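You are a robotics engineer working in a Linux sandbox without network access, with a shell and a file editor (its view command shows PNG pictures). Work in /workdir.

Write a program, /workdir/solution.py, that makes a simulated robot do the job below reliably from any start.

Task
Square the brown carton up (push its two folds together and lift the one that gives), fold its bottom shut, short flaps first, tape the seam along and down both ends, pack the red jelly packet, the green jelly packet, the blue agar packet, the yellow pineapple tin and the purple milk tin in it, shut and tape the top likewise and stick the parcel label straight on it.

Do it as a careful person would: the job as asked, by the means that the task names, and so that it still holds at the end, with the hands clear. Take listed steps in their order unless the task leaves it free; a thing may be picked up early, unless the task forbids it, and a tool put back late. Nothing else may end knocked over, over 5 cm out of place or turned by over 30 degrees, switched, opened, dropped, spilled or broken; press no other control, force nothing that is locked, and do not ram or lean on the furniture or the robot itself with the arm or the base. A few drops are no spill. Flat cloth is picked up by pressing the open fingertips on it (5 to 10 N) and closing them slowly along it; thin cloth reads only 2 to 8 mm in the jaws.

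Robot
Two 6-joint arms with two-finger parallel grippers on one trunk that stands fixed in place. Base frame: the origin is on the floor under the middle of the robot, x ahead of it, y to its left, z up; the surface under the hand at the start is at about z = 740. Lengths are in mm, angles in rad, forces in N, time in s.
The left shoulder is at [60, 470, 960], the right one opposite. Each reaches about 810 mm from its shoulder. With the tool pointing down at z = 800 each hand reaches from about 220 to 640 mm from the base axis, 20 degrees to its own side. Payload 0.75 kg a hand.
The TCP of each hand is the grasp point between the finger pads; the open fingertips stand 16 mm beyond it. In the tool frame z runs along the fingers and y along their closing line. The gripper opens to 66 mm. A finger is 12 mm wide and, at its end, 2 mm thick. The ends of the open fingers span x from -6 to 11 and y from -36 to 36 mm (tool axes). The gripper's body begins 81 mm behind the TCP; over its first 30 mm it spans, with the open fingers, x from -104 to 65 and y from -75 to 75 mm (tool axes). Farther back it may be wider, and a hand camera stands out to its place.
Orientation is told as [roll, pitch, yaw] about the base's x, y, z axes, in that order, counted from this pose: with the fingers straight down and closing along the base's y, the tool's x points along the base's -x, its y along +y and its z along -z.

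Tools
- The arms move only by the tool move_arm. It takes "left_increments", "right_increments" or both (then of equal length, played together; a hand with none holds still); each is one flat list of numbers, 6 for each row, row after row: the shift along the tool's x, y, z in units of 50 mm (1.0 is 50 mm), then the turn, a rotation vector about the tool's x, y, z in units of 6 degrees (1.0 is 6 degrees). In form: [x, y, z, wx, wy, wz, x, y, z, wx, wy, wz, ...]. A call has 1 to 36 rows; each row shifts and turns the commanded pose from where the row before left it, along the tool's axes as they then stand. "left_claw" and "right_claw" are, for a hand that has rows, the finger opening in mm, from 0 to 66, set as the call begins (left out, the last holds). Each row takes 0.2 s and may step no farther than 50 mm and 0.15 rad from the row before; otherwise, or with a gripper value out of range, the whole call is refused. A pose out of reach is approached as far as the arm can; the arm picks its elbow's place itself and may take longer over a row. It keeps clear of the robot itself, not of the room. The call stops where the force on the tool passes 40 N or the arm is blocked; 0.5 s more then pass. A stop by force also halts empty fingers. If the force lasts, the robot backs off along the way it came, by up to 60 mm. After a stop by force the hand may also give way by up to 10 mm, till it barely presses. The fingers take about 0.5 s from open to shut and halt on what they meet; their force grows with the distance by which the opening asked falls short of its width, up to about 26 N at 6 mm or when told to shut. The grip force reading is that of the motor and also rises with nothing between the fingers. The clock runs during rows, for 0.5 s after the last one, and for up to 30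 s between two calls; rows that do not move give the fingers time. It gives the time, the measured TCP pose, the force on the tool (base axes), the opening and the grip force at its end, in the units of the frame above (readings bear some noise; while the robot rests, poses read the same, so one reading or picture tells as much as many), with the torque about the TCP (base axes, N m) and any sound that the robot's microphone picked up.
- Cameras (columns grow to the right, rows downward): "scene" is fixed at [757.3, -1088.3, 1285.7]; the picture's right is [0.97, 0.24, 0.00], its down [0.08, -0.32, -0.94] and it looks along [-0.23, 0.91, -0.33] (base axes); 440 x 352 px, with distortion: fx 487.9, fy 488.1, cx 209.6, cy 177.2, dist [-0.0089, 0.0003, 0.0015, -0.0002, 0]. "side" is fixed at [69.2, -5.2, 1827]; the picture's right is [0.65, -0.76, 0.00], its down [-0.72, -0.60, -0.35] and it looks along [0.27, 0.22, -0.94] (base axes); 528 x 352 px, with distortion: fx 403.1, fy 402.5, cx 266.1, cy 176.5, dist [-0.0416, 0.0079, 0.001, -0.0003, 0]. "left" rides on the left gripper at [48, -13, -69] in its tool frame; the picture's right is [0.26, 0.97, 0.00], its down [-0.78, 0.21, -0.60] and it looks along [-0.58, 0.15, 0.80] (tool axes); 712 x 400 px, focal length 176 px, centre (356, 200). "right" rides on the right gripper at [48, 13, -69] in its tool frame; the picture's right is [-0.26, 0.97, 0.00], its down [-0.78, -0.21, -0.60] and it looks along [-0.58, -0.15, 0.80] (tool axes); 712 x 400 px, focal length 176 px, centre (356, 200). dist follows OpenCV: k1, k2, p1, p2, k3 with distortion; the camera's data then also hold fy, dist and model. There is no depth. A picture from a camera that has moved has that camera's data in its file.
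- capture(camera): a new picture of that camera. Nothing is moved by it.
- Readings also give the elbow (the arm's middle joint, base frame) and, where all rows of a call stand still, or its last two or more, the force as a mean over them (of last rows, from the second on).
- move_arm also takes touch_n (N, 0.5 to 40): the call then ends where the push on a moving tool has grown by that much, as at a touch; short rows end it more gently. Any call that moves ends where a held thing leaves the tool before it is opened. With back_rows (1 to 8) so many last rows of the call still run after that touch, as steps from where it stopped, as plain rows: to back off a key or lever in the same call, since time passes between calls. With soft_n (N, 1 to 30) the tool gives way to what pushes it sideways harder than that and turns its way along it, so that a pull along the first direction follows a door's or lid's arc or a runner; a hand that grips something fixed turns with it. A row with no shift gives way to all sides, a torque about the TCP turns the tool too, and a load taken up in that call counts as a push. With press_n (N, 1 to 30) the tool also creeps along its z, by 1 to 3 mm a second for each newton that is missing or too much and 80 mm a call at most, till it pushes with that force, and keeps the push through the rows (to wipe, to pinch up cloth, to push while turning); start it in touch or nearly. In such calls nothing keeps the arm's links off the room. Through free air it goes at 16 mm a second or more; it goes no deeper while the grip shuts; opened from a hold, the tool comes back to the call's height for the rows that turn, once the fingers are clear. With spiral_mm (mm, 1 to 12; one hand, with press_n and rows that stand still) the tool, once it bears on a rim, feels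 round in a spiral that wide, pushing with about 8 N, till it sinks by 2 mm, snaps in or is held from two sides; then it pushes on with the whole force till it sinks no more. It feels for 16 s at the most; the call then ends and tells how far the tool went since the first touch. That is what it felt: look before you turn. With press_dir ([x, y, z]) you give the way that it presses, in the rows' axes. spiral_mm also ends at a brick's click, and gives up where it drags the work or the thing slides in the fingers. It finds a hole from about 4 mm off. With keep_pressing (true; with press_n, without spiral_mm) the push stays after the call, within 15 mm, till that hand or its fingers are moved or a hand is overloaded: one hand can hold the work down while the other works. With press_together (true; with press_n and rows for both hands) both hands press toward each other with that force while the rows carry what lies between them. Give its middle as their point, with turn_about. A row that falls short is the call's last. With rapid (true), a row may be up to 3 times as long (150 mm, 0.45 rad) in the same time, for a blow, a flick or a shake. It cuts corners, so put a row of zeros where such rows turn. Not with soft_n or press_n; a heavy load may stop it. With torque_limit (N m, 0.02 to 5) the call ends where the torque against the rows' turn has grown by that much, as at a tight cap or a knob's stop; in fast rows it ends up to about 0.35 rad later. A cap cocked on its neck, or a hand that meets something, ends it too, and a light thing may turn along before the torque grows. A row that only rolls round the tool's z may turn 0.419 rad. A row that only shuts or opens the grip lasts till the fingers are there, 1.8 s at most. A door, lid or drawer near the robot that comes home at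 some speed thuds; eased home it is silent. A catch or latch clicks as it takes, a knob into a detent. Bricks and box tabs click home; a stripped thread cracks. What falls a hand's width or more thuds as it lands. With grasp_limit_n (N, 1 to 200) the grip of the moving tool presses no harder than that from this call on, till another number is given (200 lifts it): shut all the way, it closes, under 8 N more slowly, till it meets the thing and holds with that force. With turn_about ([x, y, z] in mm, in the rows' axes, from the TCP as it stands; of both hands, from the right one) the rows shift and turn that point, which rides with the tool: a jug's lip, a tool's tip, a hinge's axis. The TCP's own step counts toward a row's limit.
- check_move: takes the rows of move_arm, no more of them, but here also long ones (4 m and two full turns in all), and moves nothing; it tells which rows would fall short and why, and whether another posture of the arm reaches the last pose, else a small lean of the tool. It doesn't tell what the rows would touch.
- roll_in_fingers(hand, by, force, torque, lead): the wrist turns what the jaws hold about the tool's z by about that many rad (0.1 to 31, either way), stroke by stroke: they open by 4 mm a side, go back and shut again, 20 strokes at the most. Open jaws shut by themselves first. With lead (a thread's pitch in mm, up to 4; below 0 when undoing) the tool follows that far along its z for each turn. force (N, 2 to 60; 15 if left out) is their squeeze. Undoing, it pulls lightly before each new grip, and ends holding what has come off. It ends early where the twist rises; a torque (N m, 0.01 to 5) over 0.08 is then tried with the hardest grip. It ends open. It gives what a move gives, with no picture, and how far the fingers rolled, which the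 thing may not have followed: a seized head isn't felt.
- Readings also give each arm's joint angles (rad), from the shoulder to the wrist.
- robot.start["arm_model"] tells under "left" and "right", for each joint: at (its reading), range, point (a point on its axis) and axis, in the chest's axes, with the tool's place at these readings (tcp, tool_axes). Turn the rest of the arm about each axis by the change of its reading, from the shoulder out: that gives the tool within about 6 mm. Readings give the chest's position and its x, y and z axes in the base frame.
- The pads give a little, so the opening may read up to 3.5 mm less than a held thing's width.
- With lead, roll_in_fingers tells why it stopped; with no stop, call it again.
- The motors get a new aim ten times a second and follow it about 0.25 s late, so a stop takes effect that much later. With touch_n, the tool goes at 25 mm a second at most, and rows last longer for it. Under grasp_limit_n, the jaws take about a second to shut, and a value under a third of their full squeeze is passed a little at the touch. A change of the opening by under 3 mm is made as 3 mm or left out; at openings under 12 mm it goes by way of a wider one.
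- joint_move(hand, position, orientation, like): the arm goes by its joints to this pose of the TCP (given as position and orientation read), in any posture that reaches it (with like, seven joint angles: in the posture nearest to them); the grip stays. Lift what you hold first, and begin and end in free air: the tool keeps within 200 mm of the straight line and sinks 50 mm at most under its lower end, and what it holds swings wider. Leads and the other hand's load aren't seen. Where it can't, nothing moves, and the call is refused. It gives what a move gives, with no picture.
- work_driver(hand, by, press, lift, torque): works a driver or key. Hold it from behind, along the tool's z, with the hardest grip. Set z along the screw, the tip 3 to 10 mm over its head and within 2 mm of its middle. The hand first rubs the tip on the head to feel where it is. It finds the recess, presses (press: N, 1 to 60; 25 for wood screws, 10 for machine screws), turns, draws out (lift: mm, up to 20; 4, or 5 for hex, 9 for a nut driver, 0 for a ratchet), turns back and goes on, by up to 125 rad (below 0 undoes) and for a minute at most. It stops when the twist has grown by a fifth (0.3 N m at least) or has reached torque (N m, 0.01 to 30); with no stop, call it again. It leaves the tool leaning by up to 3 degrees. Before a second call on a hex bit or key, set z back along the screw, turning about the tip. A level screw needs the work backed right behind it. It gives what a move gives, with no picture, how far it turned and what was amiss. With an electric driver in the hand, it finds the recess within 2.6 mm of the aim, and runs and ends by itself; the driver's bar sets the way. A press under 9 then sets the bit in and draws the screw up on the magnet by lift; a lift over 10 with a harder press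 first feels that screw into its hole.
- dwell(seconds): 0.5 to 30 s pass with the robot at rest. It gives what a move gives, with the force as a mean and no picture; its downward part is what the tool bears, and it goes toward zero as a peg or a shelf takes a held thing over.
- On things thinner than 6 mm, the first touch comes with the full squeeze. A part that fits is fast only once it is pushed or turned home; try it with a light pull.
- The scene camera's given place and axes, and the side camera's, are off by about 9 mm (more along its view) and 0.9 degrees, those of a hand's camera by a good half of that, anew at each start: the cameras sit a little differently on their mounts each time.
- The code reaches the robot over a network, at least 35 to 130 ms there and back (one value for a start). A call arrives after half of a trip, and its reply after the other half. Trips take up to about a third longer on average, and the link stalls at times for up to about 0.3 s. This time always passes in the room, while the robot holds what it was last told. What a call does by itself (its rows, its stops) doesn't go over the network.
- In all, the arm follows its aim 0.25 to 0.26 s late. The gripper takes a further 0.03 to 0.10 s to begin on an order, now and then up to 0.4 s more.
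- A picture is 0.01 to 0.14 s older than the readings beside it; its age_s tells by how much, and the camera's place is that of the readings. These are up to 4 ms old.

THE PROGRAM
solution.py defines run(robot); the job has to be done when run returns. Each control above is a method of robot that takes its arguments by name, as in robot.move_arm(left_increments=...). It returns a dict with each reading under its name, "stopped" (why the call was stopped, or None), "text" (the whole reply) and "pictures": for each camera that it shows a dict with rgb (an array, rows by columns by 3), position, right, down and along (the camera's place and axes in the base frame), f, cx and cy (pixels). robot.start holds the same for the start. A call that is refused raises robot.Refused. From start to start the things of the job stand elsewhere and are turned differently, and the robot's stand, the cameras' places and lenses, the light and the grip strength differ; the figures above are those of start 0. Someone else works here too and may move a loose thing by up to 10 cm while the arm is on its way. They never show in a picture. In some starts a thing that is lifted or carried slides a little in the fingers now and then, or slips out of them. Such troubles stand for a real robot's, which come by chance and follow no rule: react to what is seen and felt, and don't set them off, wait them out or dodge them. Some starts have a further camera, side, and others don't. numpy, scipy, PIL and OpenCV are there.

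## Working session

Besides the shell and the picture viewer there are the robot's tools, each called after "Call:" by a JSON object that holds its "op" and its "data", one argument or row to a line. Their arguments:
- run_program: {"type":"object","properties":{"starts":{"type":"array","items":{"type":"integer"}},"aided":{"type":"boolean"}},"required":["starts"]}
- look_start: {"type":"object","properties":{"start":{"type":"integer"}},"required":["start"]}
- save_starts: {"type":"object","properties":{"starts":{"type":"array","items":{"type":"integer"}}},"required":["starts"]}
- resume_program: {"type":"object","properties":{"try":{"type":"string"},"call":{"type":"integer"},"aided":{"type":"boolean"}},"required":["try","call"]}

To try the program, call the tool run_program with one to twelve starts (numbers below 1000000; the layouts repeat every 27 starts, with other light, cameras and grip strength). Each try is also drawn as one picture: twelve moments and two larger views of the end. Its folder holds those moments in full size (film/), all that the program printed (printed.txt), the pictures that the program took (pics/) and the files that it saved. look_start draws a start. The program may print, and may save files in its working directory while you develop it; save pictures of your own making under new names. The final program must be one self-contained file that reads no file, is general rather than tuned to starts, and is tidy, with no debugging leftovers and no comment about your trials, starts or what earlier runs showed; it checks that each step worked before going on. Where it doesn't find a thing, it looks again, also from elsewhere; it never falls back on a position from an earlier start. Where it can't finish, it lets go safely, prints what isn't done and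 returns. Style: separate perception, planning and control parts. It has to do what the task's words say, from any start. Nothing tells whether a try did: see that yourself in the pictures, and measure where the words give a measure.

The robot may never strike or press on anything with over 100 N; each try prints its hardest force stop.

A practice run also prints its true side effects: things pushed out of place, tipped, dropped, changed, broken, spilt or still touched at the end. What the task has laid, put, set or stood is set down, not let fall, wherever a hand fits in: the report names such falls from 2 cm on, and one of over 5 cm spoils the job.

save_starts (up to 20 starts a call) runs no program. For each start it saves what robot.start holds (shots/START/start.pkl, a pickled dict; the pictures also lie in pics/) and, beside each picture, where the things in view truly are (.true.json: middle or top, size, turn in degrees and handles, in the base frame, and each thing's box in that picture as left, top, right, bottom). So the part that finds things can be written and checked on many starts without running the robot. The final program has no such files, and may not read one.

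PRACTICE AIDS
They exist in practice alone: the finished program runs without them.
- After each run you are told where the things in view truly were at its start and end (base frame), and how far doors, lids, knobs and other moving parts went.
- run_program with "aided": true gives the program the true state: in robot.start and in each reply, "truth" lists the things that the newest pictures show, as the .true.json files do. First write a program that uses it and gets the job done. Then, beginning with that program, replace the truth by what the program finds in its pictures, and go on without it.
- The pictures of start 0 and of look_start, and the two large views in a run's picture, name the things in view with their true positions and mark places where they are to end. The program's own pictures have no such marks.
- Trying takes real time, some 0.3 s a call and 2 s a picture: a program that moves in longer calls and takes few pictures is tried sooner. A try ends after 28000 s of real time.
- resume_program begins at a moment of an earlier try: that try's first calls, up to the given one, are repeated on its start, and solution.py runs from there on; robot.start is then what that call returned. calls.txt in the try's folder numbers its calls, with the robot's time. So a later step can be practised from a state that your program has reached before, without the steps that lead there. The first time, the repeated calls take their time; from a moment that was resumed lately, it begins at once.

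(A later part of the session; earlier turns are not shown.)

Call:
{"op": "run_program", "data": {
  "starts": [1087,1098,1099,1100,1101,1102,1103,1104,1105,1106,1107,1108]
}}

```text
start 1087: the program ran to its end; ended at 1127 s after 488 calls; force stops 0; side effects: none; picture: runs/187_start1087/film.png
truly, at the start (base frame, mm): brown carton middle [440.0, -13.0, 742.0], turned -96.0 degrees; red jelly packet middle [299.0, 198.0, 755.0], turned -99.0 degrees; brown carton inside top [401.0, -9.0, 818.0], turned -96.0 degrees; green jelly packet middle [414.0, 221.0, 755.0], turned -92.0 degrees; blue agar packet middle [407.0, 323.0, 752.0], turned -88.0 degrees; yellow pineapple tin middle [320.0, 332.0, 758.0], turned -97.0 degrees; purple milk tin middle [369.0, -496.0, 757.0], turned -90.0 degrees; parcel label middle [583.0, 287.0, 815.0], turned -105.0 degrees; brown carton front bottom flap middle [357.0, -4.0, 742.0], turned to 0.0 degrees (shut 90.0, open 0.0); brown carton left bottom flap middle [364.0, 26.0, 748.0], turned to 0.0 degrees (shut 90.0, open 0.0); brown carton back bottom flap middle [341.0, -153.0, 751.0], turned to 0.0 degrees (shut 90.0, open 0.0); brown carton left wall middle [444.0, 17.0, 748.0], turned to 2.0 degrees (shut 90.0, open 0.0); brown carton back wall middle [425.0, -162.0, 751.0], turned to 178.0 degrees (shut 90.0, open 0.0); brown carton left top flap middle [523.0, 9.0, 748.0], turned to 0.0 degrees (shut 90.0, open 0.0); brown carton front top flap middle [524.0, -22.0, 742.0], turned to 0.0 degrees (shut 90.0, open 0.0); brown carton back top flap middle [508.0, -171.0, 751.0], turned to 0.0 degrees (shut 90.0, open 0.0)
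truly, at the end (base frame, mm): brown carton middle [458.0, 52.0, 787.0], turned -48.0 degrees; red jelly packet middle [438.0, -40.0, 762.0], turned -48.0 degrees; brown carton inside top [401.0, 1.0, 748.0], turned -48.0 degrees; green jelly packet middle [401.0, -74.0, 762.0], turned -48.0 degrees; blue agar packet middle [315.0, 15.0, 759.0], turned -48.0 degrees; yellow pineapple tin middle [353.0, 43.0, 765.0], turned -73.0 degrees; purple milk tin middle [357.0, -27.0, 760.0], turned -82.0 degrees; parcel label middle [382.0, -18.0, 835.0], turned -138.0 degrees; red tape gun middle [447.0, -368.0, 769.0], turned 9.0 degrees; label feeder middle [608.0, 280.0, 777.0], turned -105.0 degrees; brown carton left top flap middle [353.0, 52.0, 829.0], turned to 90.0 degrees (shut 90.0, open 0.0); brown carton right top flap middle [446.0, -49.0, 829.0], turned to 90.0 degrees (shut 90.0, open 0.0); brown carton right wall middle [471.0, -78.0, 787.0], turned to 90.8 degrees (shut 90.0, open 0.0); brown carton left wall middle [328.0, 81.0, 787.0], turned to 90.8 degrees (shut 90.0, open 0.0); brown carton front top flap middle [429.0, 27.0, 833.0], turned to 90.3 degrees (shut 90.0, open 0.0); brown carton back top flap middle [370.0, -24.0, 833.0], turned to 90.3 degrees (shut 90.0, open 0.0)
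truly, parts that move: brown carton front bottom flap turns from 90 (shut) to 0 (open) degrees: 0 at the start, -1.5 to 90.5 on the way, 90.1 at the end; brown carton left bottom flap turns from 90 (shut) to 0 (open) degrees: 0 at the start, -0.5 to 172 on the way, 89.7 at the end; brown carton back bottom flap turns from 90 (shut) to 0 (open) degrees: 0 at the start, -1.5 to 90.6 on the way, 90 at the end; brown carton left wall turns from 90 (shut) to 0 (open) degrees: 2 at the start, 2 to 135 on the way, 90.8 at the end; brown carton back wall turns from 90 (shut) to 0 (open) degrees: 178 at the start, 45 to 178 on the way, 89.2 at the end; brown carton left top flap turns from 90 (shut) to 0 (open) degrees: 0 at the start, -70.4 to 115 on the way, 90 at the end; brown carton front top flap turns from 90 (shut) to 0 (open) degrees: 0 at the start, -74.7 to 90.9 on the way, 90.3 at the end; brown carton back top flap turns from 90 (shut) to 0 (open) degrees: 0 at the start, -80.2 to 90.3 on the way, 90.3 at the end
The box is packed, taped and labelled.

start 1098: the program ran to its end; ended at 570 s after 246 calls; force stops 0; side effects: none; picture: runs/187_start1098/film.png
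truly, at the start (base frame, mm): brown carton middle [497.0, 183.0, 742.0], turned -111.0 degrees; red jelly packet middle [362.0, 437.0, 755.0], turned -110.0 degrees; brown carton inside top [460.0, 197.0, 818.0], turned -111.0 degrees; green jelly packet middle [448.0, 411.0, 755.0], turned -86.0 degrees; blue agar packet middle [477.0, 528.0, 752.0], turned -67.0 degrees; yellow pineapple tin middle [351.0, 531.0, 758.0], turned -106.0 degrees; purple milk tin middle [423.0, -285.0, 757.0], turned -108.0 degrees; parcel label middle [577.0, 463.0, 815.0], turned -76.0 degrees; brown carton right bottom flap middle [357.0, 44.0, 744.0], turned to -0.0 degrees (shut 90.0, open 0.0); brown carton back bottom flap middle [364.0, 74.0, 751.0], turned to 0.0 degrees (shut 90.0, open 0.0); brown carton back wall middle [442.0, 43.0, 751.0], turned to 178.0 degrees (shut 90.0, open 0.0); brown carton back top flap middle [521.0, 13.0, 751.0], turned to 0.0 degrees (shut 90.0, open 0.0); brown carton front bottom flap middle [419.0, 213.0, 742.0], turned to 0.0 degrees (shut 90.0, open 0.0); brown carton left bottom flap middle [433.0, 240.0, 748.0], turned to 0.0 degrees (shut 90.0, open 0.0); brown carton left wall middle [508.0, 211.0, 748.0], turned to 2.0 degrees (shut 90.0, open 0.0); red tape gun middle [510.0, -165.0, 769.0], turned 10.0 degrees
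truly, at the end (base frame, mm): brown carton middle [552.0, -282.0, 861.0], turned -48.0 degrees; red jelly packet middle [362.0, 437.0, 755.0], turned -110.0 degrees; brown carton inside top [609.0, -231.0, 901.0], turned -48.0 degrees; green jelly packet middle [448.0, 411.0, 755.0], turned -86.0 degrees; blue agar packet middle [477.0, 528.0, 752.0], turned -67.0 degrees; yellow pineapple tin middle [351.0, 531.0, 758.0], turned -106.0 degrees; purple milk tin middle [405.0, -288.0, 757.0], turned -122.0 degrees; parcel label middle [577.0, 463.0, 815.0], turned -76.0 degrees; brown carton front bottom flap middle [581.0, -257.0, 907.0], turned to 90.4 degrees (shut 90.0, open 0.0); brown carton left bottom flap middle [565.0, -183.0, 899.0], turned to 96.6 degrees (shut 90.0, open 0.0); red tape gun middle [476.0, -418.0, 767.0], turned -179.0 degrees; brown carton right bottom flap middle [659.0, -284.0, 899.0], turned to 96.8 degrees (shut 90.0, open 0.0); brown carton back bottom flap middle [643.0, -211.0, 907.0], turned to 90.3 degrees (shut 90.0, open 0.0); brown carton left wall middle [541.0, -154.0, 861.0], turned to 87.4 degrees (shut 90.0, open 0.0); brown carton front top flap middle [552.0, -282.0, 778.0], turned to -0.1 degrees (shut 90.0, open 0.0); label feeder middle [603.0, 469.0, 777.0], turned -76.0 degrees
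truly, parts that move: brown carton right bottom flap turns from 90 (shut) to 0 (open) degrees: -0 at the start, -1.5 to 172 on the way, 96.8 at the end; brown carton back bottom flap turns from 90 (shut) to 0 (open) degrees: 0 at the start, 0 to 90.5 on the way, 90.3 at the end; brown carton back wall turns from 90 (shut) to 0 (open) degrees: 178 at the start, 45 to 178 on the way, 92.6 at the end; brown carton back top flap turns from 90 (shut) to 0 (open) degrees: 0 at the start, -0.5 to 2.1 on the way, 0.5 at the end; brown carton front bottom flap turns from 90 (shut) to 0 (open) degrees: 0 at the start, 0 to 90.5 on the way, 90.4 at the end; brown carton left bottom flap turns from 90 (shut) to 0 (open) degrees: 0 at the start, -1.9 to 172 on the way, 96.6 at the end; brown carton left wall turns from 90 (shut) to 0 (open) degrees: 2 at the start, 2 to 135 on the way, 87.4 at the end; brown carton left top flap turns from 90 (shut) to 0 (open) degrees: 0 at the start, 0 to 0 on the way, 0 at the end
Could not tape the bottom: the box is not to be found.
Not done: tape the bottom; turn the box over; pack the goods; fold the top shut; tape the top; put the tape gun back; stick the label on.

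start 1099: the program ran to its end; ended at 890 s after 361 calls; force stops 0; side effects: none; picture: runs/187_start1099/film.png
truly, at the start (base frame, mm): brown carton middle [451.0, 76.0, 742.0], turned -104.0 degrees; red jelly packet middle [333.0, 326.0, 755.0], turned -85.0 degrees; brown carton inside top [412.0, 86.0, 818.0], turned -104.0 degrees; green jelly packet middle [413.0, 301.0, 755.0], turned -93.0 degrees; blue agar packet middle [392.0, 436.0, 752.0], turned -84.0 degrees; yellow pineapple tin middle [299.0, 446.0, 758.0], turned -85.0 degrees; purple milk tin middle [395.0, -381.0, 757.0], turned -87.0 degrees; parcel label middle [514.0, 364.0, 815.0], turned -79.0 degrees; label feeder middle [539.0, 369.0, 777.0], turned -79.0 degrees; brown carton left bottom flap middle [380.0, 125.0, 748.0], turned to 0.0 degrees (shut 90.0, open 0.0); red tape gun middle [460.0, -265.0, 769.0], turned 10.0 degrees; brown carton front bottom flap middle [369.0, 96.0, 742.0], turned to 0.0 degrees (shut 90.0, open 0.0); brown carton left wall middle [458.0, 106.0, 748.0], turned to 2.0 degrees (shut 90.0, open 0.0)
truly, at the end (base frame, mm): brown carton middle [453.0, 78.0, 787.0], turned -51.0 degrees; red jelly packet middle [461.0, 4.0, 762.0], turned -51.0 degrees; brown carton inside top [394.0, 29.0, 748.0], turned -51.0 degrees; green jelly packet middle [409.0, -44.0, 762.0], turned 133.0 degrees; blue agar packet middle [329.0, 57.0, 759.0], turned -49.0 degrees; yellow pineapple tin middle [378.0, 103.0, 765.0], turned -59.0 degrees; purple milk tin middle [411.0, 48.0, 760.0], turned -71.0 degrees; parcel label middle [377.0, 9.0, 835.0], turned -141.0 degrees; label feeder middle [539.0, 369.0, 777.0], turned -79.0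 degrees; red tape gun middle [448.0, -264.0, 769.0], turned 10.0 degrees; brown carton left top flap middle [354.0, 81.0, 829.0], turned to 90.0 degrees (shut 90.0, open 0.0); brown carton left wall middle [328.0, 109.0, 787.0], turned to 87.4 degrees (shut 90.0, open 0.0); brown carton front top flap middle [424.0, 54.0, 833.0], turned to 90.3 degrees (shut 90.0, open 0.0); brown carton right top flap middle [438.0, -27.0, 829.0], turned to 90.0 degrees (shut 90.0, open 0.0); brown carton right wall middle [464.0, -56.0, 787.0], turned to 87.4 degrees (shut 90.0, open 0.0); brown carton back top flap middle [368.0, 0.0, 833.0], turned to 90.3 degrees (shut 90.0, open 0.0)
truly, parts that move: brown carton left bottom flap turns from 90 (shut) to 0 (open) degrees: 0 at the start, -1 to 172 on the way, 89.7 at the end; brown carton front bottom flap turns from 90 (shut) to 0 (open) degrees: 0 at the start, 0 to 90.5 on the way, 90 at the end; brown carton left wall turns from 90 (shut) to 0 (open) degrees: 2 at the start, 2 to 135 on the way, 87.4 at the end; brown carton left top flap turns from 90 (shut) to 0 (open) degrees: 0 at the start, -70.6 to 112.9 on the way, 90 at the end; brown carton front top flap turns from 90 (shut) to 0 (open) degrees: 0 at the start, -70 to 90.6 on the way, 90.3 at the end; brown carton right top flap turns from 90 (shut) to 0 (open) degrees: -0 at the start, -78.7 to 112.6 on the way, 90 at the end; brown carton right wall turns from 90 (shut) to 0 (open) degrees: 2 at the start, 2 to 135 on the way, 87.4 at the end; brown carton back top flap turns from 90 (shut) to 0 (open) degrees: 0 at the start, -79.3 to 90.3 on the way, 90.3 at the end
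The box is packed, taped and labelled.

start 1100: the program ran to its end; ended at 895 s after 366 calls; force stops 0; side effects: none; picture: runs/187_start1100/film.png
truly, at the start (base frame, mm): brown carton middle [475.0, 131.0, 742.0], turned -102.0 degrees; red jelly packet middle [341.0, 387.0, 755.0], turned -102.0 degrees; brown carton inside top [437.0, 140.0, 818.0], turned -102.0 degrees; green jelly packet middle [415.0, 360.0, 755.0], turned -90.0 degrees; blue agar packet middle [426.0, 471.0, 752.0], turned -73.0 degrees; yellow pineapple tin middle [315.0, 492.0, 758.0], turned -105.0 degrees; purple milk tin middle [403.0, -343.0, 757.0], turned -108.0 degrees; parcel label middle [553.0, 422.0, 815.0], turned -100.0 degrees; brown carton back bottom flap middle [361.0, 3.0, 751.0], turned to 0.0 degrees (shut 90.0, open 0.0); brown carton right bottom flap middle [358.0, -27.0, 744.0], turned to -0.0 degrees (shut 90.0, open 0.0); brown carton back wall middle [443.0, -15.0, 751.0], turned to 178.0 degrees (shut 90.0, open 0.0); brown carton right wall middle [436.0, -45.0, 744.0], turned to 2.0 degrees (shut 90.0, open 0.0); brown carton front bottom flap middle [393.0, 149.0, 742.0], turned to 0.0 degrees (shut 90.0, open 0.0); brown carton left bottom flap middle [404.0, 178.0, 748.0], turned to 0.0 degrees (shut 90.0, open 0.0); brown carton back top flap middle [525.0, -33.0, 751.0], turned to 0.0 degrees (shut 90.0, open 0.0); brown carton left wall middle [482.0, 160.0, 748.0], turned to 2.0 degrees (shut 90.0, open 0.0)
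truly, at the end (base frame, mm): red jelly packet middle [456.0, -14.0, 762.0], turned -56.0 degrees; brown carton inside top [387.0, 11.0, 748.0], turned -52.0 degrees; green jelly packet middle [397.0, -62.0, 762.0], turned -57.0 degrees; blue agar packet middle [328.0, 42.0, 759.0], turned -51.0 degrees; yellow pineapple tin middle [380.0, 87.0, 765.0], turned -80.0 degrees; purple milk tin middle [401.0, 26.0, 762.0], turned -103.0 degrees; parcel label middle [363.0, -10.0, 835.0], turned -143.0 degrees; label feeder middle [578.0, 418.0, 777.0], turned -100.0 degrees; red tape gun middle [450.0, -215.0, 769.0], turned 10.0 degrees; brown carton left top flap middle [348.0, 63.0, 829.0], turned to 90.0 degrees (shut 90.0, open 0.0); brown carton right top flap middle [430.0, -47.0, 829.0], turned to 90.0 degrees (shut 90.0, open 0.0); brown carton right wall middle [454.0, -77.0, 787.0], turned to 87.4 degrees (shut 90.0, open 0.0); brown carton left wall middle [324.0, 92.0, 787.0], turned to 87.4 degrees (shut 90.0, open 0.0); brown carton front top flap middle [418.0, 34.0, 833.0], turned to 90.3 degrees (shut 90.0, open 0.0); brown carton back top flap middle [361.0, -18.0, 833.0], turned to 90.3 degrees (shut 90.0, open 0.0); brown carton back wall middle [330.0, -42.0, 787.0], turned to 92.6 degrees (shut 90.0, open 0.0)
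truly, parts that move: brown carton back bottom flap turns from 90 (shut) to 0 (open) degrees: 0 at the start, -0.9 to 90.6 on the way, 90 at the end; brown carton right bottom flap turns from 90 (shut) to 0 (open) degrees: -0 at the start, -1.8 to 172 on the way, 89.7 at the end; brown carton back wall turns from 90 (shut) to 0 (open) degrees: 178 at the start, 45 to 178 on the way, 92.6 at the end; brown carton right wall turns from 90 (shut) to 0 (open) degrees: 2 at the start, 2 to 135 on the way, 87.4 at the end; brown carton front bottom flap turns from 90 (shut) to 0 (open) degrees: 0 at the start, -0.5 to 90.5 on the way, 90 at the end; brown carton left bottom flap turns from 90 (shut) to 0 (open) degrees: 0 at the start, -1.1 to 172 on the way, 89.7 at the end; brown carton back top flap turns from 90 (shut) to 0 (open) degrees: 0 at the start, -81.3 to 90.3 on the way, 90.3 at the end; brown carton left wall turns from 90 (shut) to 0 (open) degrees: 2 at the start, 2 to 135 on the way, 87.4 at the end
The box is packed, taped and labelled.

start 1101: the program ran to its end; ended at 862 s after 361 calls; force stops 0; side effects: none; picture: runs/187_start1101/film.png
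truly, at the start (base frame, mm): brown carton middle [444.0, 28.0, 742.0], turned -118.0 degrees; red jelly packet middle [339.0, 282.0, 755.0], turned -77.0 degrees; brown carton inside top [409.0, 47.0, 818.0], turned -118.0 degrees; green jelly packet middle [414.0, 329.0, 755.0], turned -87.0 degrees; blue agar packet middle [436.0, 435.0, 752.0], turned -93.0 degrees; yellow pineapple tin middle [335.0, 406.0, 758.0], turned -94.0 degrees; purple milk tin middle [362.0, -395.0, 757.0], turned -99.0 degrees; parcel label middle [536.0, 391.0, 815.0], turned -107.0 degrees; label feeder middle [561.0, 383.0, 777.0], turned -107.0 degrees; brown carton back bottom flap middle [299.0, -64.0, 751.0], turned to 0.0 degrees (shut 90.0, open 0.0); brown carton right bottom flap middle [289.0, -92.0, 744.0], turned to -0.0 degrees (shut 90.0, open 0.0); brown carton front bottom flap middle [370.0, 68.0, 742.0], turned to 0.0 degrees (shut 90.0, open 0.0); brown carton left bottom flap middle [388.0, 93.0, 748.0], turned to 0.0 degrees (shut 90.0, open 0.0); brown carton back wall middle [373.0, -104.0, 751.0], turned to 178.0 degrees (shut 90.0, open 0.0); brown carton right wall middle [359.0, -130.0, 744.0], turned to 2.0 degrees (shut 90.0, open 0.0); brown carton left wall middle [459.0, 55.0, 748.0], turned to 2.0 degrees (shut 90.0, open 0.0)
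truly, at the end (base frame, mm): brown carton middle [464.0, 63.0, 787.0], turned -50.0 degrees; red jelly packet middle [472.0, -8.0, 762.0], turned -51.0 degrees; brown carton inside top [405.0, 14.0, 748.0], turned -50.0 degrees; green jelly packet middle [417.0, -62.0, 762.0], turned -51.0 degrees; blue agar packet middle [340.0, 37.0, 759.0], turned -51.0 degrees; yellow pineapple tin middle [396.0, 92.0, 765.0], turned -66.0 degrees; purple milk tin middle [423.0, 35.0, 762.0], turned -83.0 degrees; parcel label middle [385.0, -6.0, 835.0], turned -141.0 degrees; label feeder middle [561.0, 383.0, 777.0], turned -107.0 degrees; red tape gun middle [440.0, -265.0, 769.0], turned 10.0 degrees; brown carton left top flap middle [364.0, 66.0, 829.0], turned to 90.0 degrees (shut 90.0, open 0.0); brown carton left wall middle [339.0, 94.0, 787.0], turned to 87.4 degrees (shut 90.0, open 0.0); brown carton right top flap middle [450.0, -42.0, 829.0], turned to 90.0 degrees (shut 90.0, open 0.0); brown carton front top flap middle [435.0, 39.0, 833.0], turned to 90.3 degrees (shut 90.0, open 0.0); brown carton right wall middle [475.0, -70.0, 787.0], turned to 87.4 degrees (shut 90.0, open 0.0); brown carton back top flap middle [379.0, -15.0, 833.0], turned to 90.3 degrees (shut 90.0, open 0.0)
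truly, parts that move: brown carton back bottom flap turns from 90 (shut) to 0 (open) degrees: 0 at the start, 0 to 90.5 on the way, 90 at the end; brown carton right bottom flap turns from 90 (shut) to 0 (open) degrees: -0 at the start, -0.9 to 172 on the way, 89.7 at the end; brown carton front bottom flap turns from 90 (shut) to 0 (open) degrees: 0 at the start, 0 to 90.4 on the way, 90.1 at the end; brown carton left bottom flap turns from 90 (shut) to 0 (open) degrees: 0 at the start, -0.4 to 172 on the way, 89.7 at the end; brown carton back wall turns from 90 (shut) to 0 (open) degrees: 178 at the start, 45 to 178 on the way, 92.6 at the end; brown carton right wall turns from 90 (shut) to 0 (open) degrees: 2 at the start, 2 to 135 on the way, 87.4 at the end; brown carton left wall turns from 90 (shut) to 0 (open) degrees: 2 at the start, 2 to 135 on the way, 87.4 at the end; brown carton back top flap turns from 90 (shut) to 0 (open) degrees: 0 at the start, -81.2 to 90.3 on the way, 90.3 at the end
The box is packed, taped and labelled.

start 1102: the program ran to its end; ended at 1009 s after 415 calls; force stops 0; side effects: none; picture: runs/187_start1102/film.png
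truly, at the start (base frame, mm): brown carton middle [471.0, -35.0, 742.0], turned -89.0 degrees; red jelly packet middle [324.0, 194.0, 755.0], turned -108.0 degrees; brown carton inside top [431.0, -35.0, 818.0], turned -89.0 degrees; green jelly packet middle [403.0, 228.0, 755.0], turned -87.0 degrees; blue agar packet middle [424.0, 354.0, 752.0], turned -99.0 degrees; yellow pineapple tin middle [310.0, 335.0, 758.0], turned -73.0 degrees; purple milk tin middle [398.0, -493.0, 757.0], turned -91.0 degrees; parcel label middle [568.0, 245.0, 815.0], turned -77.0 degrees; brown carton front bottom flap middle [387.0, -36.0, 742.0], turned to 0.0 degrees (shut 90.0, open 0.0); brown carton left bottom flap middle [390.0, -6.0, 748.0], turned to 0.0 degrees (shut 90.0, open 0.0); brown carton back bottom flap middle [389.0, -186.0, 751.0], turned to 0.0 degrees (shut 90.0, open 0.0); brown carton left wall middle [470.0, -5.0, 748.0], turned to 2.0 degrees (shut 90.0, open 0.0); brown carton right bottom flap middle [393.0, -216.0, 744.0], turned to -0.0 degrees (shut 90.0, open 0.0); label feeder middle [594.0, 250.0, 777.0], turned -77.0 degrees; brown carton back wall middle [473.0, -185.0, 751.0], turned to 178.0 degrees (shut 90.0, open 0.0); brown carton right wall middle [473.0, -215.0, 744.0], turned to 2.0 degrees (shut 90.0, open 0.0)
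truly, at the end (base frame, mm): red jelly packet middle [460.0, -15.0, 762.0], turned -53.0 degrees; brown carton inside top [394.0, 11.0, 748.0], turned -52.0 degrees; green jelly packet middle [402.0, -61.0, 762.0], turned -53.0 degrees; blue agar packet middle [331.0, 40.0, 759.0], turned -52.0 degrees; yellow pineapple tin middle [383.0, 84.0, 765.0], turned -46.0 degrees; purple milk tin middle [407.0, 25.0, 760.0], turned -81.0 degrees; parcel label middle [375.0, -8.0, 835.0], turned -142.0 degrees; red tape gun middle [445.0, -368.0, 769.0], turned 8.0 degrees; label feeder middle [594.0, 250.0, 777.0], turned -77.0 degrees; brown carton left top flap middle [355.0, 63.0, 829.0], turned to 90.0 degrees (shut 90.0, open 0.0); brown carton right top flap middle [437.0, -47.0, 829.0], turned to 90.0 degrees (shut 90.0, open 0.0); brown carton left wall middle [330.0, 93.0, 787.0], turned to 87.4 degrees (shut 90.0, open 0.0); brown carton right wall middle [461.0, -77.0, 787.0], turned to 87.4 degrees (shut 90.0, open 0.0); brown carton front top flap middle [424.0, 34.0, 833.0], turned to 90.3 degrees (shut 90.0, open 0.0); brown carton back top flap middle [367.0, -18.0, 833.0], turned to 90.3 degrees (shut 90.0, open 0.0); brown carton back wall middle [337.0, -41.0, 787.0], turned to 92.6 degrees (shut 90.0, open 0.0)
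truly, parts that move: brown carton front bottom flap turns from 90 (shut) to 0 (open) degrees: 0 at the start, 0 to 90.6 on the way, 90 at the end; brown carton left bottom flap turns from 90 (shut) to 0 (open) degrees: 0 at the start, -1.5 to 172 on the way, 89.7 at the end; brown carton back bottom flap turns from 90 (shut) to 0 (open) degrees: 0 at the start, 0 to 90.6 on the way, 90 at the end; brown carton left wall turns from 90 (shut) to 0 (open) degrees: 2 at the start, 2 to 135 on the way, 87.4 at the end; brown carton right bottom flap turns from 90 (shut) to 0 (open) degrees: -0 at the start, -1.5 to 172 on the way, 89.7 at the end; brown carton back wall turns from 90 (shut) to 0 (open) degrees: 178 at the start, 45 to 178 on the way, 92.6 at the end; brown carton right wall turns from 90 (shut) to 0 (open) degrees: 2 at the start, 2 to 135 on the way, 87.4 at the end; brown carton back top flap turns from 90 (shut) to 0 (open) degrees: 0 at the start, -81.1 to 90.3 on the way, 90.3 at the end
The box is packed, taped and labelled.

start 1103: the program ran to its end; ended at 873 s after 361 calls; force stops 0; side effects: none; picture: runs/187_start1103/film.png
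truly, at the start (base frame, mm): brown carton middle [428.0, 70.0, 742.0], turned -86.0 degrees; red jelly packet middle [303.0, 331.0, 755.0], turned -79.0 degrees; brown carton inside top [388.0, 67.0, 818.0], turned -86.0 degrees; green jelly packet middle [401.0, 318.0, 755.0], turned -86.0 degrees; blue agar packet middle [438.0, 423.0, 752.0], turned -76.0 degrees; yellow pineapple tin middle [339.0, 432.0, 758.0], turned -76.0 degrees; purple milk tin middle [405.0, -394.0, 757.0], turned -80.0 degrees; parcel label middle [567.0, 345.0, 815.0], turned -89.0 degrees; brown carton front bottom flap middle [344.0, 64.0, 742.0], turned to 0.0 degrees (shut 90.0, open 0.0); brown carton left bottom flap middle [346.0, 94.0, 748.0], turned to 0.0 degrees (shut 90.0, open 0.0); brown carton back bottom flap middle [354.0, -86.0, 751.0], turned to 0.0 degrees (shut 90.0, open 0.0); label feeder middle [593.0, 345.0, 777.0], turned -89.0 degrees; brown carton left wall middle [425.0, 100.0, 748.0], turned to 2.0 degrees (shut 90.0, open 0.0); brown carton back wall middle [438.0, -80.0, 751.0], turned to 178.0 degrees (shut 90.0, open 0.0); brown carton left top flap middle [505.0, 105.0, 748.0], turned to 0.0 degrees (shut 90.0, open 0.0); brown carton front top flap middle [511.0, 76.0, 742.0], turned to 0.0 degrees (shut 90.0, open 0.0)
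truly, at the end (base frame, mm): brown carton middle [457.0, 64.0, 787.0], turned -52.0 degrees; red jelly packet middle [464.0, -10.0, 762.0], turned -52.0 degrees; brown carton inside top [396.0, 18.0, 748.0], turned -52.0 degrees; green jelly packet middle [404.0, -55.0, 762.0], turned -54.0 degrees; blue agar packet middle [332.0, 45.0, 759.0], turned -51.0 degrees; yellow pineapple tin middle [386.0, 92.0, 765.0], turned -47.0 degrees; purple milk tin middle [416.0, 32.0, 760.0], turned -68.0 degrees; parcel label middle [375.0, -3.0, 835.0], turned -142.0 degrees; red tape gun middle [454.0, -273.0, 769.0], turned 6.0 degrees; label feeder middle [593.0, 345.0, 777.0], turned -89.0 degrees; brown carton left top flap middle [358.0, 71.0, 829.0], turned to 90.0 degrees (shut 90.0, open 0.0); brown carton left wall middle [333.0, 100.0, 787.0], turned to 87.4 degrees (shut 90.0, open 0.0); brown carton front top flap middle [427.0, 41.0, 833.0], turned to 90.3 degrees (shut 90.0, open 0.0); brown carton right top flap middle [439.0, -40.0, 829.0], turned to 90.0 degrees (shut 90.0, open 0.0); brown carton right wall middle [463.0, -70.0, 787.0], turned to 87.4 degrees (shut 90.0, open 0.0); brown carton back top flap middle [370.0, -11.0, 833.0], turned to 90.3 degrees (shut 90.0, open 0.0)
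truly, parts that move: brown carton front bottom flap turns from 90 (shut) to 0 (open) degrees: 0 at the start, -1.4 to 90.6 on the way, 90 at the end; brown carton left bottom flap turns from 90 (shut) to 0 (open) degrees: 0 at the start, -0.3 to 172 on the way, 89.7 at the end; brown carton back bottom flap turns from 90 (shut) to 0 (open) degrees: 0 at the start, -1.5 to 90.6 on the way, 90 at the end; brown carton left wall turns from 90 (shut) to 0 (open) degrees: 2 at the start, 2 to 135 on the way, 87.4 at the end; brown carton back wall turns from 90 (shut) to 0 (open) degrees: 178 at the start, 45 to 178 on the way, 92.6 at the end; brown carton left top flap turns from 90 (shut) to 0 (open) degrees: 0 at the start, -78.5 to 116.9 on the way, 90 at the end; brown carton front top flap turns from 90 (shut) to 0 (open) degrees: 0 at the start, -68.8 to 90.5 on the way, 90.3 at the end; brown carton back top flap turns from 90 (shut) to 0 (open) degrees: 0 at the start, -80.2 to 90.3 on the way, 90.3 at the end
The box is packed, taped and labelled.

start 1104: the program ran to its end; ended at 868 s after 361 calls; force stops 0; side effects: none; picture: runs/187_start1104/film.png
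truly, at the start (base frame, mm): brown carton middle [448.0, 79.0, 742.0], turned -119.0 degrees; red jelly packet middle [299.0, 365.0, 755.0], turned -86.0 degrees; brown carton inside top [413.0, 98.0, 818.0], turned -119.0 degrees; green jelly packet middle [410.0, 338.0, 755.0], turned -87.0 degrees; blue agar packet middle [414.0, 461.0, 752.0], turned -93.0 degrees; yellow pineapple tin middle [344.0, 492.0, 758.0], turned -87.0 degrees; purple milk tin middle [355.0, -337.0, 757.0], turned -88.0 degrees; parcel label middle [555.0, 366.0, 815.0], turned -66.0 degrees; brown carton back bottom flap middle [302.0, -12.0, 751.0], turned to 0.0 degrees (shut 90.0, open 0.0); brown carton back wall middle [376.0, -52.0, 751.0], turned to 178.0 degrees (shut 90.0, open 0.0); brown carton right bottom flap middle [291.0, -41.0, 744.0], turned to -0.0 degrees (shut 90.0, open 0.0); brown carton back top flap middle [449.0, -93.0, 751.0], turned to 0.0 degrees (shut 90.0, open 0.0); brown carton front bottom flap middle [374.0, 119.0, 742.0], turned to 0.0 degrees (shut 90.0, open 0.0); brown carton left bottom flap middle [392.0, 144.0, 748.0], turned to 0.0 degrees (shut 90.0, open 0.0); brown carton left wall middle [462.0, 106.0, 748.0], turned to 2.0 degrees (shut 90.0, open 0.0); brown carton front top flap middle [521.0, 39.0, 742.0], turned to 0.0 degrees (shut 90.0, open 0.0)
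truly, at the end (base frame, mm): brown carton middle [464.0, 69.0, 787.0], turned -51.0 degrees; red jelly packet middle [477.0, -6.0, 762.0], turned -52.0 degrees; green jelly packet middle [416.0, -50.0, 762.0], turned -53.0 degrees; blue agar packet middle [344.0, 50.0, 759.0], turned -50.0 degrees; yellow pineapple tin middle [393.0, 96.0, 765.0], turned -64.0 degrees; purple milk tin middle [418.0, 37.0, 760.0], turned -78.0 degrees; parcel label middle [384.0, 0.0, 835.0], turned -141.0 degrees; label feeder middle [579.0, 377.0, 777.0], turned -66.0 degrees; red tape gun middle [446.0, -217.0, 769.0], turned 10.0 degrees; brown carton left top flap middle [365.0, 73.0, 829.0], turned to 90.0 degrees (shut 90.0, open 0.0); brown carton left wall middle [340.0, 102.0, 787.0], turned to 87.4 degrees (shut 90.0, open 0.0); brown carton front top flap middle [435.0, 45.0, 833.0], turned to 90.3 degrees (shut 90.0, open 0.0); brown carton right top flap middle [448.0, -36.0, 829.0], turned to 90.0 degrees (shut 90.0, open 0.0); brown carton right wall middle [473.0, -65.0, 787.0], turned to 87.4 degrees (shut 90.0, open 0.0); brown carton back top flap middle [379.0, -8.0, 833.0], turned to 90.3 degrees (shut 90.0, open 0.0); brown carton left bottom flap middle [365.0, 73.0, 745.0], turned to 89.7 degrees (shut 90.0, open 0.0)
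truly, parts that move: brown carton back bottom flap turns from 90 (shut) to 0 (open) degrees: 0 at the start, -1.2 to 90.6 on the way, 90 at the end; brown carton back wall turns from 90 (shut) to 0 (open) degrees: 178 at the start, 45 to 178 on the way, 92.6 at the end; brown carton right bottom flap turns from 90 (shut) to 0 (open) degrees: -0 at the start, -1.2 to 172 on the way, 89.7 at the end; brown carton back top flap turns from 90 (shut) to 0 (open) degrees: 0 at the start, -78.8 to 90.3 on the way, 90.3 at the end; brown carton front bottom flap turns from 90 (shut) to 0 (open) degrees: 0 at the start, -0.7 to 90.5 on the way, 90.1 at the end; brown carton left bottom flap turns from 90 (shut) to 0 (open) degrees: 0 at the start, -0.9 to 172 on the way, 89.7 at the end; brown carton left wall turns from 90 (shut) to 0 (open) degrees: 2 at the start, 2 to 135 on the way, 87.4 at the end; brown carton front top flap turns from 90 (shut) to 0 (open) degrees: 0 at the start, -73.1 to 90.5 on the way, 90.3 at the end
The box is packed, taped and labelled.

start 1105: the program ran to its end; ended at 881 s after 362 calls; force stops 0; side effects: none; picture: runs/187_start1105/film.png
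truly, at the start (base frame, mm): brown carton middle [473.0, -40.0, 742.0], turned -86.0 degrees; red jelly packet middle [308.0, 233.0, 755.0], turned -90.0 degrees; brown carton inside top [434.0, -43.0, 818.0], turned -86.0 degrees; green jelly packet middle [408.0, 226.0, 755.0], turned -99.0 degrees; blue agar packet middle [388.0, 338.0, 752.0], turned -81.0 degrees; yellow pineapple tin middle [314.0, 324.0, 758.0], turned -75.0 degrees; purple milk tin middle [371.0, -487.0, 757.0], turned -74.0 degrees; parcel label middle [558.0, 215.0, 815.0], turned -97.0 degrees; brown carton front bottom flap middle [390.0, -46.0, 742.0], turned to 0.0 degrees (shut 90.0, open 0.0); brown carton left bottom flap middle [392.0, -16.0, 748.0], turned to 0.0 degrees (shut 90.0, open 0.0); brown carton back bottom flap middle [401.0, -196.0, 751.0], turned to 0.0 degrees (shut 90.0, open 0.0); brown carton left wall middle [471.0, -10.0, 748.0], turned to 2.0 degrees (shut 90.0, open 0.0); brown carton right bottom flap middle [407.0, -226.0, 744.0], turned to -0.0 degrees (shut 90.0, open 0.0); brown carton back wall middle [484.0, -190.0, 751.0], turned to 178.0 degrees (shut 90.0, open 0.0); brown carton left top flap middle [551.0, -4.0, 748.0], turned to 0.0 degrees (shut 90.0, open 0.0); brown carton front top flap middle [557.0, -34.0, 742.0], turned to 0.0 degrees (shut 90.0, open 0.0)
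truly, at the end (base frame, mm): brown carton middle [461.0, 68.0, 787.0], turned -50.0 degrees; red jelly packet middle [470.0, -7.0, 762.0], turned -51.0 degrees; brown carton inside top [402.0, 18.0, 748.0], turned -50.0 degrees; green jelly packet middle [413.0, -53.0, 762.0], turned -52.0 degrees; blue agar packet middle [339.0, 46.0, 759.0], turned -49.0 degrees; yellow pineapple tin middle [390.0, 92.0, 765.0], turned -48.0 degrees; purple milk tin middle [416.0, 33.0, 760.0], turned -67.0 degrees; parcel label middle [386.0, 0.0, 835.0], turned -139.0 degrees; red tape gun middle [439.0, -369.0, 769.0], turned 9.0 degrees; label feeder middle [584.0, 212.0, 777.0], turned -97.0 degrees; brown carton left top flap middle [361.0, 69.0, 829.0], turned to 90.0 degrees (shut 90.0, open 0.0); brown carton left wall middle [335.0, 98.0, 787.0], turned to 87.4 degrees (shut 90.0, open 0.0); brown carton front top flap middle [431.0, 43.0, 833.0], turned to 90.3 degrees (shut 90.0, open 0.0); brown carton right top flap middle [447.0, -38.0, 829.0], turned to 90.0 degrees (shut 90.0, open 0.0); brown carton right wall middle [473.0, -66.0, 787.0], turned to 87.4 degrees (shut 90.0, open 0.0); brown carton back top flap middle [377.0, -12.0, 833.0], turned to 90.3 degrees (shut 90.0, open 0.0)
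truly, parts that move: brown carton front bottom flap turns from 90 (shut) to 0 (open) degrees: 0 at the start, 0 to 90.5 on the way, 90.1 at the end; brown carton left bottom flap turns from 90 (shut) to 0 (open) degrees: 0 at the start, -1.6 to 172 on the way, 89.7 at the end; brown carton back bottom flap turns from 90 (shut) to 0 (open) degrees: 0 at the start, 0 to 90.5 on the way, 90 at the end; brown carton left wall turns from 90 (shut) to 0 (open) degrees: 2 at the start, 2 to 135 on the way, 87.4 at the end; brown carton right bottom flap turns from 90 (shut) to 0 (open) degrees: -0 at the start, -0.9 to 172 on the way, 89.7 at the end; brown carton back wall turns from 90 (shut) to 0 (open) degrees: 178 at the start, 45 to 178 on the way, 92.6 at the end; brown carton left top flap turns from 90 (shut) to 0 (open) degrees: 0 at the start, -74.7 to 116.6 on the way, 90 at the end; brown carton front top flap turns from 90 (shut) to 0 (open) degrees: 0 at the start, -73.4 to 90.6 on the way, 90.3 at the end
The box is packed, taped and labelled.

start 1106: the program ran to its end; ended at 874 s after 360 calls; force stops 0; side effects: none; picture: runs/187_start1106/film.png
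truly, at the start (base frame, mm): brown carton middle [476.0, 39.0, 742.0], turned -102.0 degrees; red jelly packet middle [331.0, 269.0, 755.0], turned -101.0 degrees; brown carton inside top [437.0, 47.0, 818.0], turned -102.0 degrees; green jelly packet middle [411.0, 234.0, 755.0], turned -80.0 degrees; blue agar packet middle [408.0, 384.0, 752.0], turned -123.0 degrees; yellow pineapple tin middle [322.0, 401.0, 758.0], turned -90.0 degrees; purple milk tin middle [372.0, -446.0, 757.0], turned -90.0 degrees; parcel label middle [550.0, 277.0, 815.0], turned -119.0 degrees; brown carton back bottom flap middle [362.0, -90.0, 751.0], turned to 0.0 degrees (shut 90.0, open 0.0); brown carton right bottom flap middle [360.0, -120.0, 744.0], turned to -0.0 degrees (shut 90.0, open 0.0); brown carton back wall middle [444.0, -108.0, 751.0], turned to 178.0 degrees (shut 90.0, open 0.0); brown carton front bottom flap middle [394.0, 56.0, 742.0], turned to 0.0 degrees (shut 90.0, open 0.0); brown carton left bottom flap middle [404.0, 85.0, 748.0], turned to 0.0 degrees (shut 90.0, open 0.0); brown carton right wall middle [438.0, -138.0, 744.0], turned to 2.0 degrees (shut 90.0, open 0.0); brown carton left wall middle [483.0, 68.0, 748.0], turned to 2.0 degrees (shut 90.0, open 0.0); brown carton back top flap middle [526.0, -126.0, 751.0], turned to 0.0 degrees (shut 90.0, open 0.0)
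truly, at the end (base frame, mm): brown carton middle [453.0, 65.0, 787.0], turned -51.0 degrees; red jelly packet middle [459.0, -7.0, 762.0], turned -51.0 degrees; brown carton inside top [393.0, 16.0, 748.0], turned -51.0 degrees; green jelly packet middle [401.0, -55.0, 762.0], turned -53.0 degrees; blue agar packet middle [329.0, 44.0, 759.0], turned -50.0 degrees; yellow pineapple tin middle [381.0, 93.0, 765.0], turned -64.0 degrees; purple milk tin middle [404.0, 31.0, 760.0], turned -79.0 degrees; parcel label middle [371.0, -4.0, 835.0], turned -141.0 degrees; red tape gun middle [444.0, -321.0, 769.0], turned 9.0 degrees; label feeder middle [572.0, 264.0, 777.0], turned -119.0 degrees; brown carton left top flap middle [353.0, 68.0, 829.0], turned to 90.0 degrees (shut 90.0, open 0.0); brown carton left wall middle [328.0, 96.0, 787.0], turned to 87.4 degrees (shut 90.0, open 0.0); brown carton front top flap middle [423.0, 41.0, 833.0], turned to 90.3 degrees (shut 90.0, open 0.0); brown carton right top flap middle [437.0, -41.0, 829.0], turned to 90.0 degrees (shut 90.0, open 0.0); brown carton right wall middle [463.0, -69.0, 787.0], turned to 87.4 degrees (shut 90.0, open 0.0); brown carton back top flap middle [367.0, -13.0, 833.0], turned to 90.3 degrees (shut 90.0, open 0.0)
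truly, parts that move: brown carton back bottom flap turns from 90 (shut) to 0 (open) degrees: 0 at the start, -1 to 90.5 on the way, 90 at the end; brown carton right bottom flap turns from 90 (shut) to 0 (open) degrees: -0 at the start, -2.4 to 172 on the way, 89.7 at the end; brown carton back wall turns from 90 (shut) to 0 (open) degrees: 178 at the start, 45 to 178 on the way, 92.6 at the end; brown carton front bottom flap turns from 90 (shut) to 0 (open) degrees: 0 at the start, -0.6 to 90.5 on the way, 90.1 at the end; brown carton left bottom flap turns from 90 (shut) to 0 (open) degrees: 0 at the start, -1.4 to 172 on the way, 89.7 at the end; brown carton right wall turns from 90 (shut) to 0 (open) degrees: 2 at the start, 2 to 135 on the way, 87.4 at the end; brown carton left wall turns from 90 (shut) to 0 (open) degrees: 2 at the start, 2 to 135 on the way, 87.4 at the end; brown carton back top flap turns from 90 (shut) to 0 (open) degrees: 0 at the start, -78.2 to 90.3 on the way, 90.3 at the end
The box is packed, taped and labelled.

start 1107: the program ran to its end; ended at 978 s after 406 calls; force stops 0; side effects: none; picture: runs/187_start1107/film.png
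truly, at the start (base frame, mm): brown carton middle [464.0, 188.0, 742.0], turned -98.0 degrees; red jelly packet middle [320.0, 434.0, 755.0], turned -92.0 degrees; brown carton inside top [425.0, 193.0, 818.0], turned -98.0 degrees; green jelly packet middle [415.0, 393.0, 755.0], turned -104.0 degrees; blue agar packet middle [442.0, 517.0, 752.0], turned -71.0 degrees; yellow pineapple tin middle [337.0, 554.0, 758.0], turned -89.0 degrees; purple milk tin middle [399.0, -297.0, 757.0], turned -102.0 degrees; parcel label middle [558.0, 443.0, 815.0], turned -109.0 degrees; brown carton back bottom flap middle [360.0, 51.0, 751.0], turned to 0.0 degrees (shut 90.0, open 0.0); brown carton right bottom flap middle [360.0, 21.0, 744.0], turned to -0.0 degrees (shut 90.0, open 0.0); brown carton back wall middle [443.0, 39.0, 751.0], turned to 178.0 degrees (shut 90.0, open 0.0); brown carton front bottom flap middle [381.0, 200.0, 742.0], turned to 0.0 degrees (shut 90.0, open 0.0); brown carton left bottom flap middle [389.0, 229.0, 748.0], turned to 0.0 degrees (shut 90.0, open 0.0); brown carton back top flap middle [526.0, 28.0, 751.0], turned to 0.0 degrees (shut 90.0, open 0.0); brown carton left wall middle [468.0, 218.0, 748.0], turned to 2.0 degrees (shut 90.0, open 0.0); red tape gun middle [460.0, -165.0, 769.0], turned 10.0 degrees
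truly, at the end (base frame, mm): brown carton middle [461.0, 76.0, 787.0], turned -50.0 degrees; red jelly packet middle [470.0, 4.0, 762.0], turned -52.0 degrees; brown carton inside top [402.0, 27.0, 748.0], turned -50.0 degrees; green jelly packet middle [411.0, -50.0, 762.0], turned -53.0 degrees; blue agar packet middle [337.0, 54.0, 759.0], turned -50.0 degrees; yellow pineapple tin middle [386.0, 100.0, 765.0], turned -63.0 degrees; purple milk tin middle [414.0, 40.0, 768.0], turned -51.0 degrees; parcel label middle [381.0, 4.0, 835.0], turned -140.0 degrees; label feeder middle [583.0, 435.0, 777.0], turned -109.0 degrees; red tape gun middle [436.0, -186.0, 769.0], turned 10.0 degrees; brown carton left top flap middle [361.0, 78.0, 829.0], turned to 90.0 degrees (shut 90.0, open 0.0); brown carton left wall middle [335.0, 107.0, 787.0], turned to 87.4 degrees (shut 90.0, open 0.0); brown carton front top flap middle [431.0, 52.0, 833.0], turned to 90.3 degrees (shut 90.0, open 0.0); brown carton right top flap middle [447.0, -29.0, 829.0], turned to 90.0 degrees (shut 90.0, open 0.0); brown carton right wall middle [472.0, -58.0, 787.0], turned to 87.4 degrees (shut 90.0, open 0.0); brown carton back top flap middle [376.0, -3.0, 833.0], turned to 90.3 degrees (shut 90.0, open 0.0)
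truly, parts that move: brown carton back bottom flap turns from 90 (shut) to 0 (open) degrees: 0 at the start, 0 to 90.8 on the way, 90 at the end; brown carton right bottom flap turns from 90 (shut) to 0 (open) degrees: -0 at the start, -0.9 to 172 on the way, 89.7 at the end; brown carton back wall turns from 90 (shut) to 0 (open) degrees: 178 at the start, 45 to 178 on the way, 92.6 at the end; brown carton front bottom flap turns from 90 (shut) to 0 (open) degrees: 0 at the start, 0 to 90.7 on the way, 90.1 at the end; brown carton left bottom flap turns from 90 (shut) to 0 (open) degrees: 0 at the start, -0.3 to 172 on the way, 89.7 at the end; brown carton back top flap turns from 90 (shut) to 0 (open) degrees: 0 at the start, -85.7 to 90.3 on the way, 90.3 at the end; brown carton left wall turns from 90 (shut) to 0 (open) degrees: 2 at the start, 2 to 135 on the way, 87.4 at the end; brown carton left top flap turns from 90 (shut) to 0 (open) degrees: 0 at the start, -77.3 to 117.3 on the way, 90 at the end
The box is packed, taped and labelled.

start 1108: the program ran to its end; ended at 919 s after 392 calls; force stops 0; side effects: none; picture: runs/187_start1108/film.png
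truly, at the start (base frame, mm): brown carton middle [428.0, 71.0, 742.0], turned -84.0 degrees; red jelly packet middle [325.0, 339.0, 755.0], turned -96.0 degrees; brown carton inside top [388.0, 67.0, 818.0], turned -84.0 degrees; green jelly packet middle [415.0, 306.0, 755.0], turned -100.0 degrees; blue agar packet middle [400.0, 415.0, 752.0], turned -94.0 degrees; yellow pineapple tin middle [330.0, 453.0, 758.0], turned -93.0 degrees; purple milk tin middle [372.0, -392.0, 757.0], turned -99.0 degrees; parcel label middle [529.0, 342.0, 815.0], turned -97.0 degrees; brown carton back bottom flap middle [359.0, -87.0, 751.0], turned to 0.0 degrees (shut 90.0, open 0.0); label feeder middle [555.0, 339.0, 777.0], turned -97.0 degrees; brown carton back wall middle [442.0, -78.0, 751.0], turned to 178.0 degrees (shut 90.0, open 0.0); brown carton right bottom flap middle [366.0, -116.0, 744.0], turned to -0.0 degrees (shut 90.0, open 0.0); brown carton front bottom flap middle [344.0, 63.0, 742.0], turned to 0.0 degrees (shut 90.0, open 0.0); brown carton left bottom flap middle [345.0, 93.0, 748.0], turned to 0.0 degrees (shut 90.0, open 0.0); brown carton left wall middle [425.0, 101.0, 748.0], turned to 2.0 degrees (shut 90.0, open 0.0); brown carton back top flap middle [526.0, -70.0, 751.0], turned to 0.0 degrees (shut 90.0, open 0.0)
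truly, at the end (base frame, mm): brown carton middle [457.0, 78.0, 787.0], turned -51.0 degrees; red jelly packet middle [466.0, 9.0, 762.0], turned -51.0 degrees; brown carton inside top [397.0, 31.0, 748.0], turned -51.0 degrees; green jelly packet middle [412.0, -38.0, 762.0], turned 132.0 degrees; blue agar packet middle [336.0, 59.0, 759.0], turned -50.0 degrees; yellow pineapple tin middle [387.0, 106.0, 765.0], turned -65.0 degrees; purple milk tin middle [408.0, 45.0, 760.0], turned -89.0 degrees; parcel label middle [377.0, 13.0, 835.0], turned -141.0 degrees; red tape gun middle [451.0, -268.0, 769.0], turned 10.0 degrees; label feeder middle [555.0, 339.0, 777.0], turned -97.0 degrees; brown carton left top flap middle [357.0, 83.0, 829.0], turned to 90.0 degrees (shut 90.0, open 0.0); brown carton left wall middle [332.0, 112.0, 787.0], turned to 87.4 degrees (shut 90.0, open 0.0); brown carton front top flap middle [427.0, 55.0, 833.0], turned to 90.3 degrees (shut 90.0, open 0.0); brown carton right top flap middle [440.0, -27.0, 829.0], turned to 90.0 degrees (shut 90.0, open 0.0); brown carton right wall middle [465.0, -56.0, 787.0], turned to 87.4 degrees (shut 90.0, open 0.0); brown carton left bottom flap middle [357.0, 83.0, 745.0], turned to 89.7 degrees (shut 90.0, open 0.0)
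truly, parts that move: brown carton back bottom flap turns from 90 (shut) to 0 (open) degrees: 0 at the start, 0 to 90.6 on the way, 90 at the end; brown carton back wall turns from 90 (shut) to 0 (open) degrees: 178 at the start, 45 to 178 on the way, 92.6 at the end; brown carton right bottom flap turns from 90 (shut) to 0 (open) degrees: -0 at the start, -1.6 to 172 on the way, 89.7 at the end; brown carton front bottom flap turns from 90 (shut) to 0 (open) degrees: 0 at the start, 0 to 90.5 on the way, 90 at the end; brown carton left bottom flap turns from 90 (shut) to 0 (open) degrees: 0 at the start, -1 to 172 on the way, 89.7 at the end; brown carton left wall turns from 90 (shut) to 0 (open) degrees: 2 at the start, 2 to 135 on the way, 87.4 at the end; brown carton back top flap turns from 90 (shut) to 0 (open) degrees: 0 at the start, -80.7 to 90.3 on the way, 90.3 at the end; brown carton left top flap turns from 90 (shut) to 0 (open) degrees: 0 at the start, -73.4 to 116.2 on the way, 90 at the end
The box is packed, taped and labelled.
```

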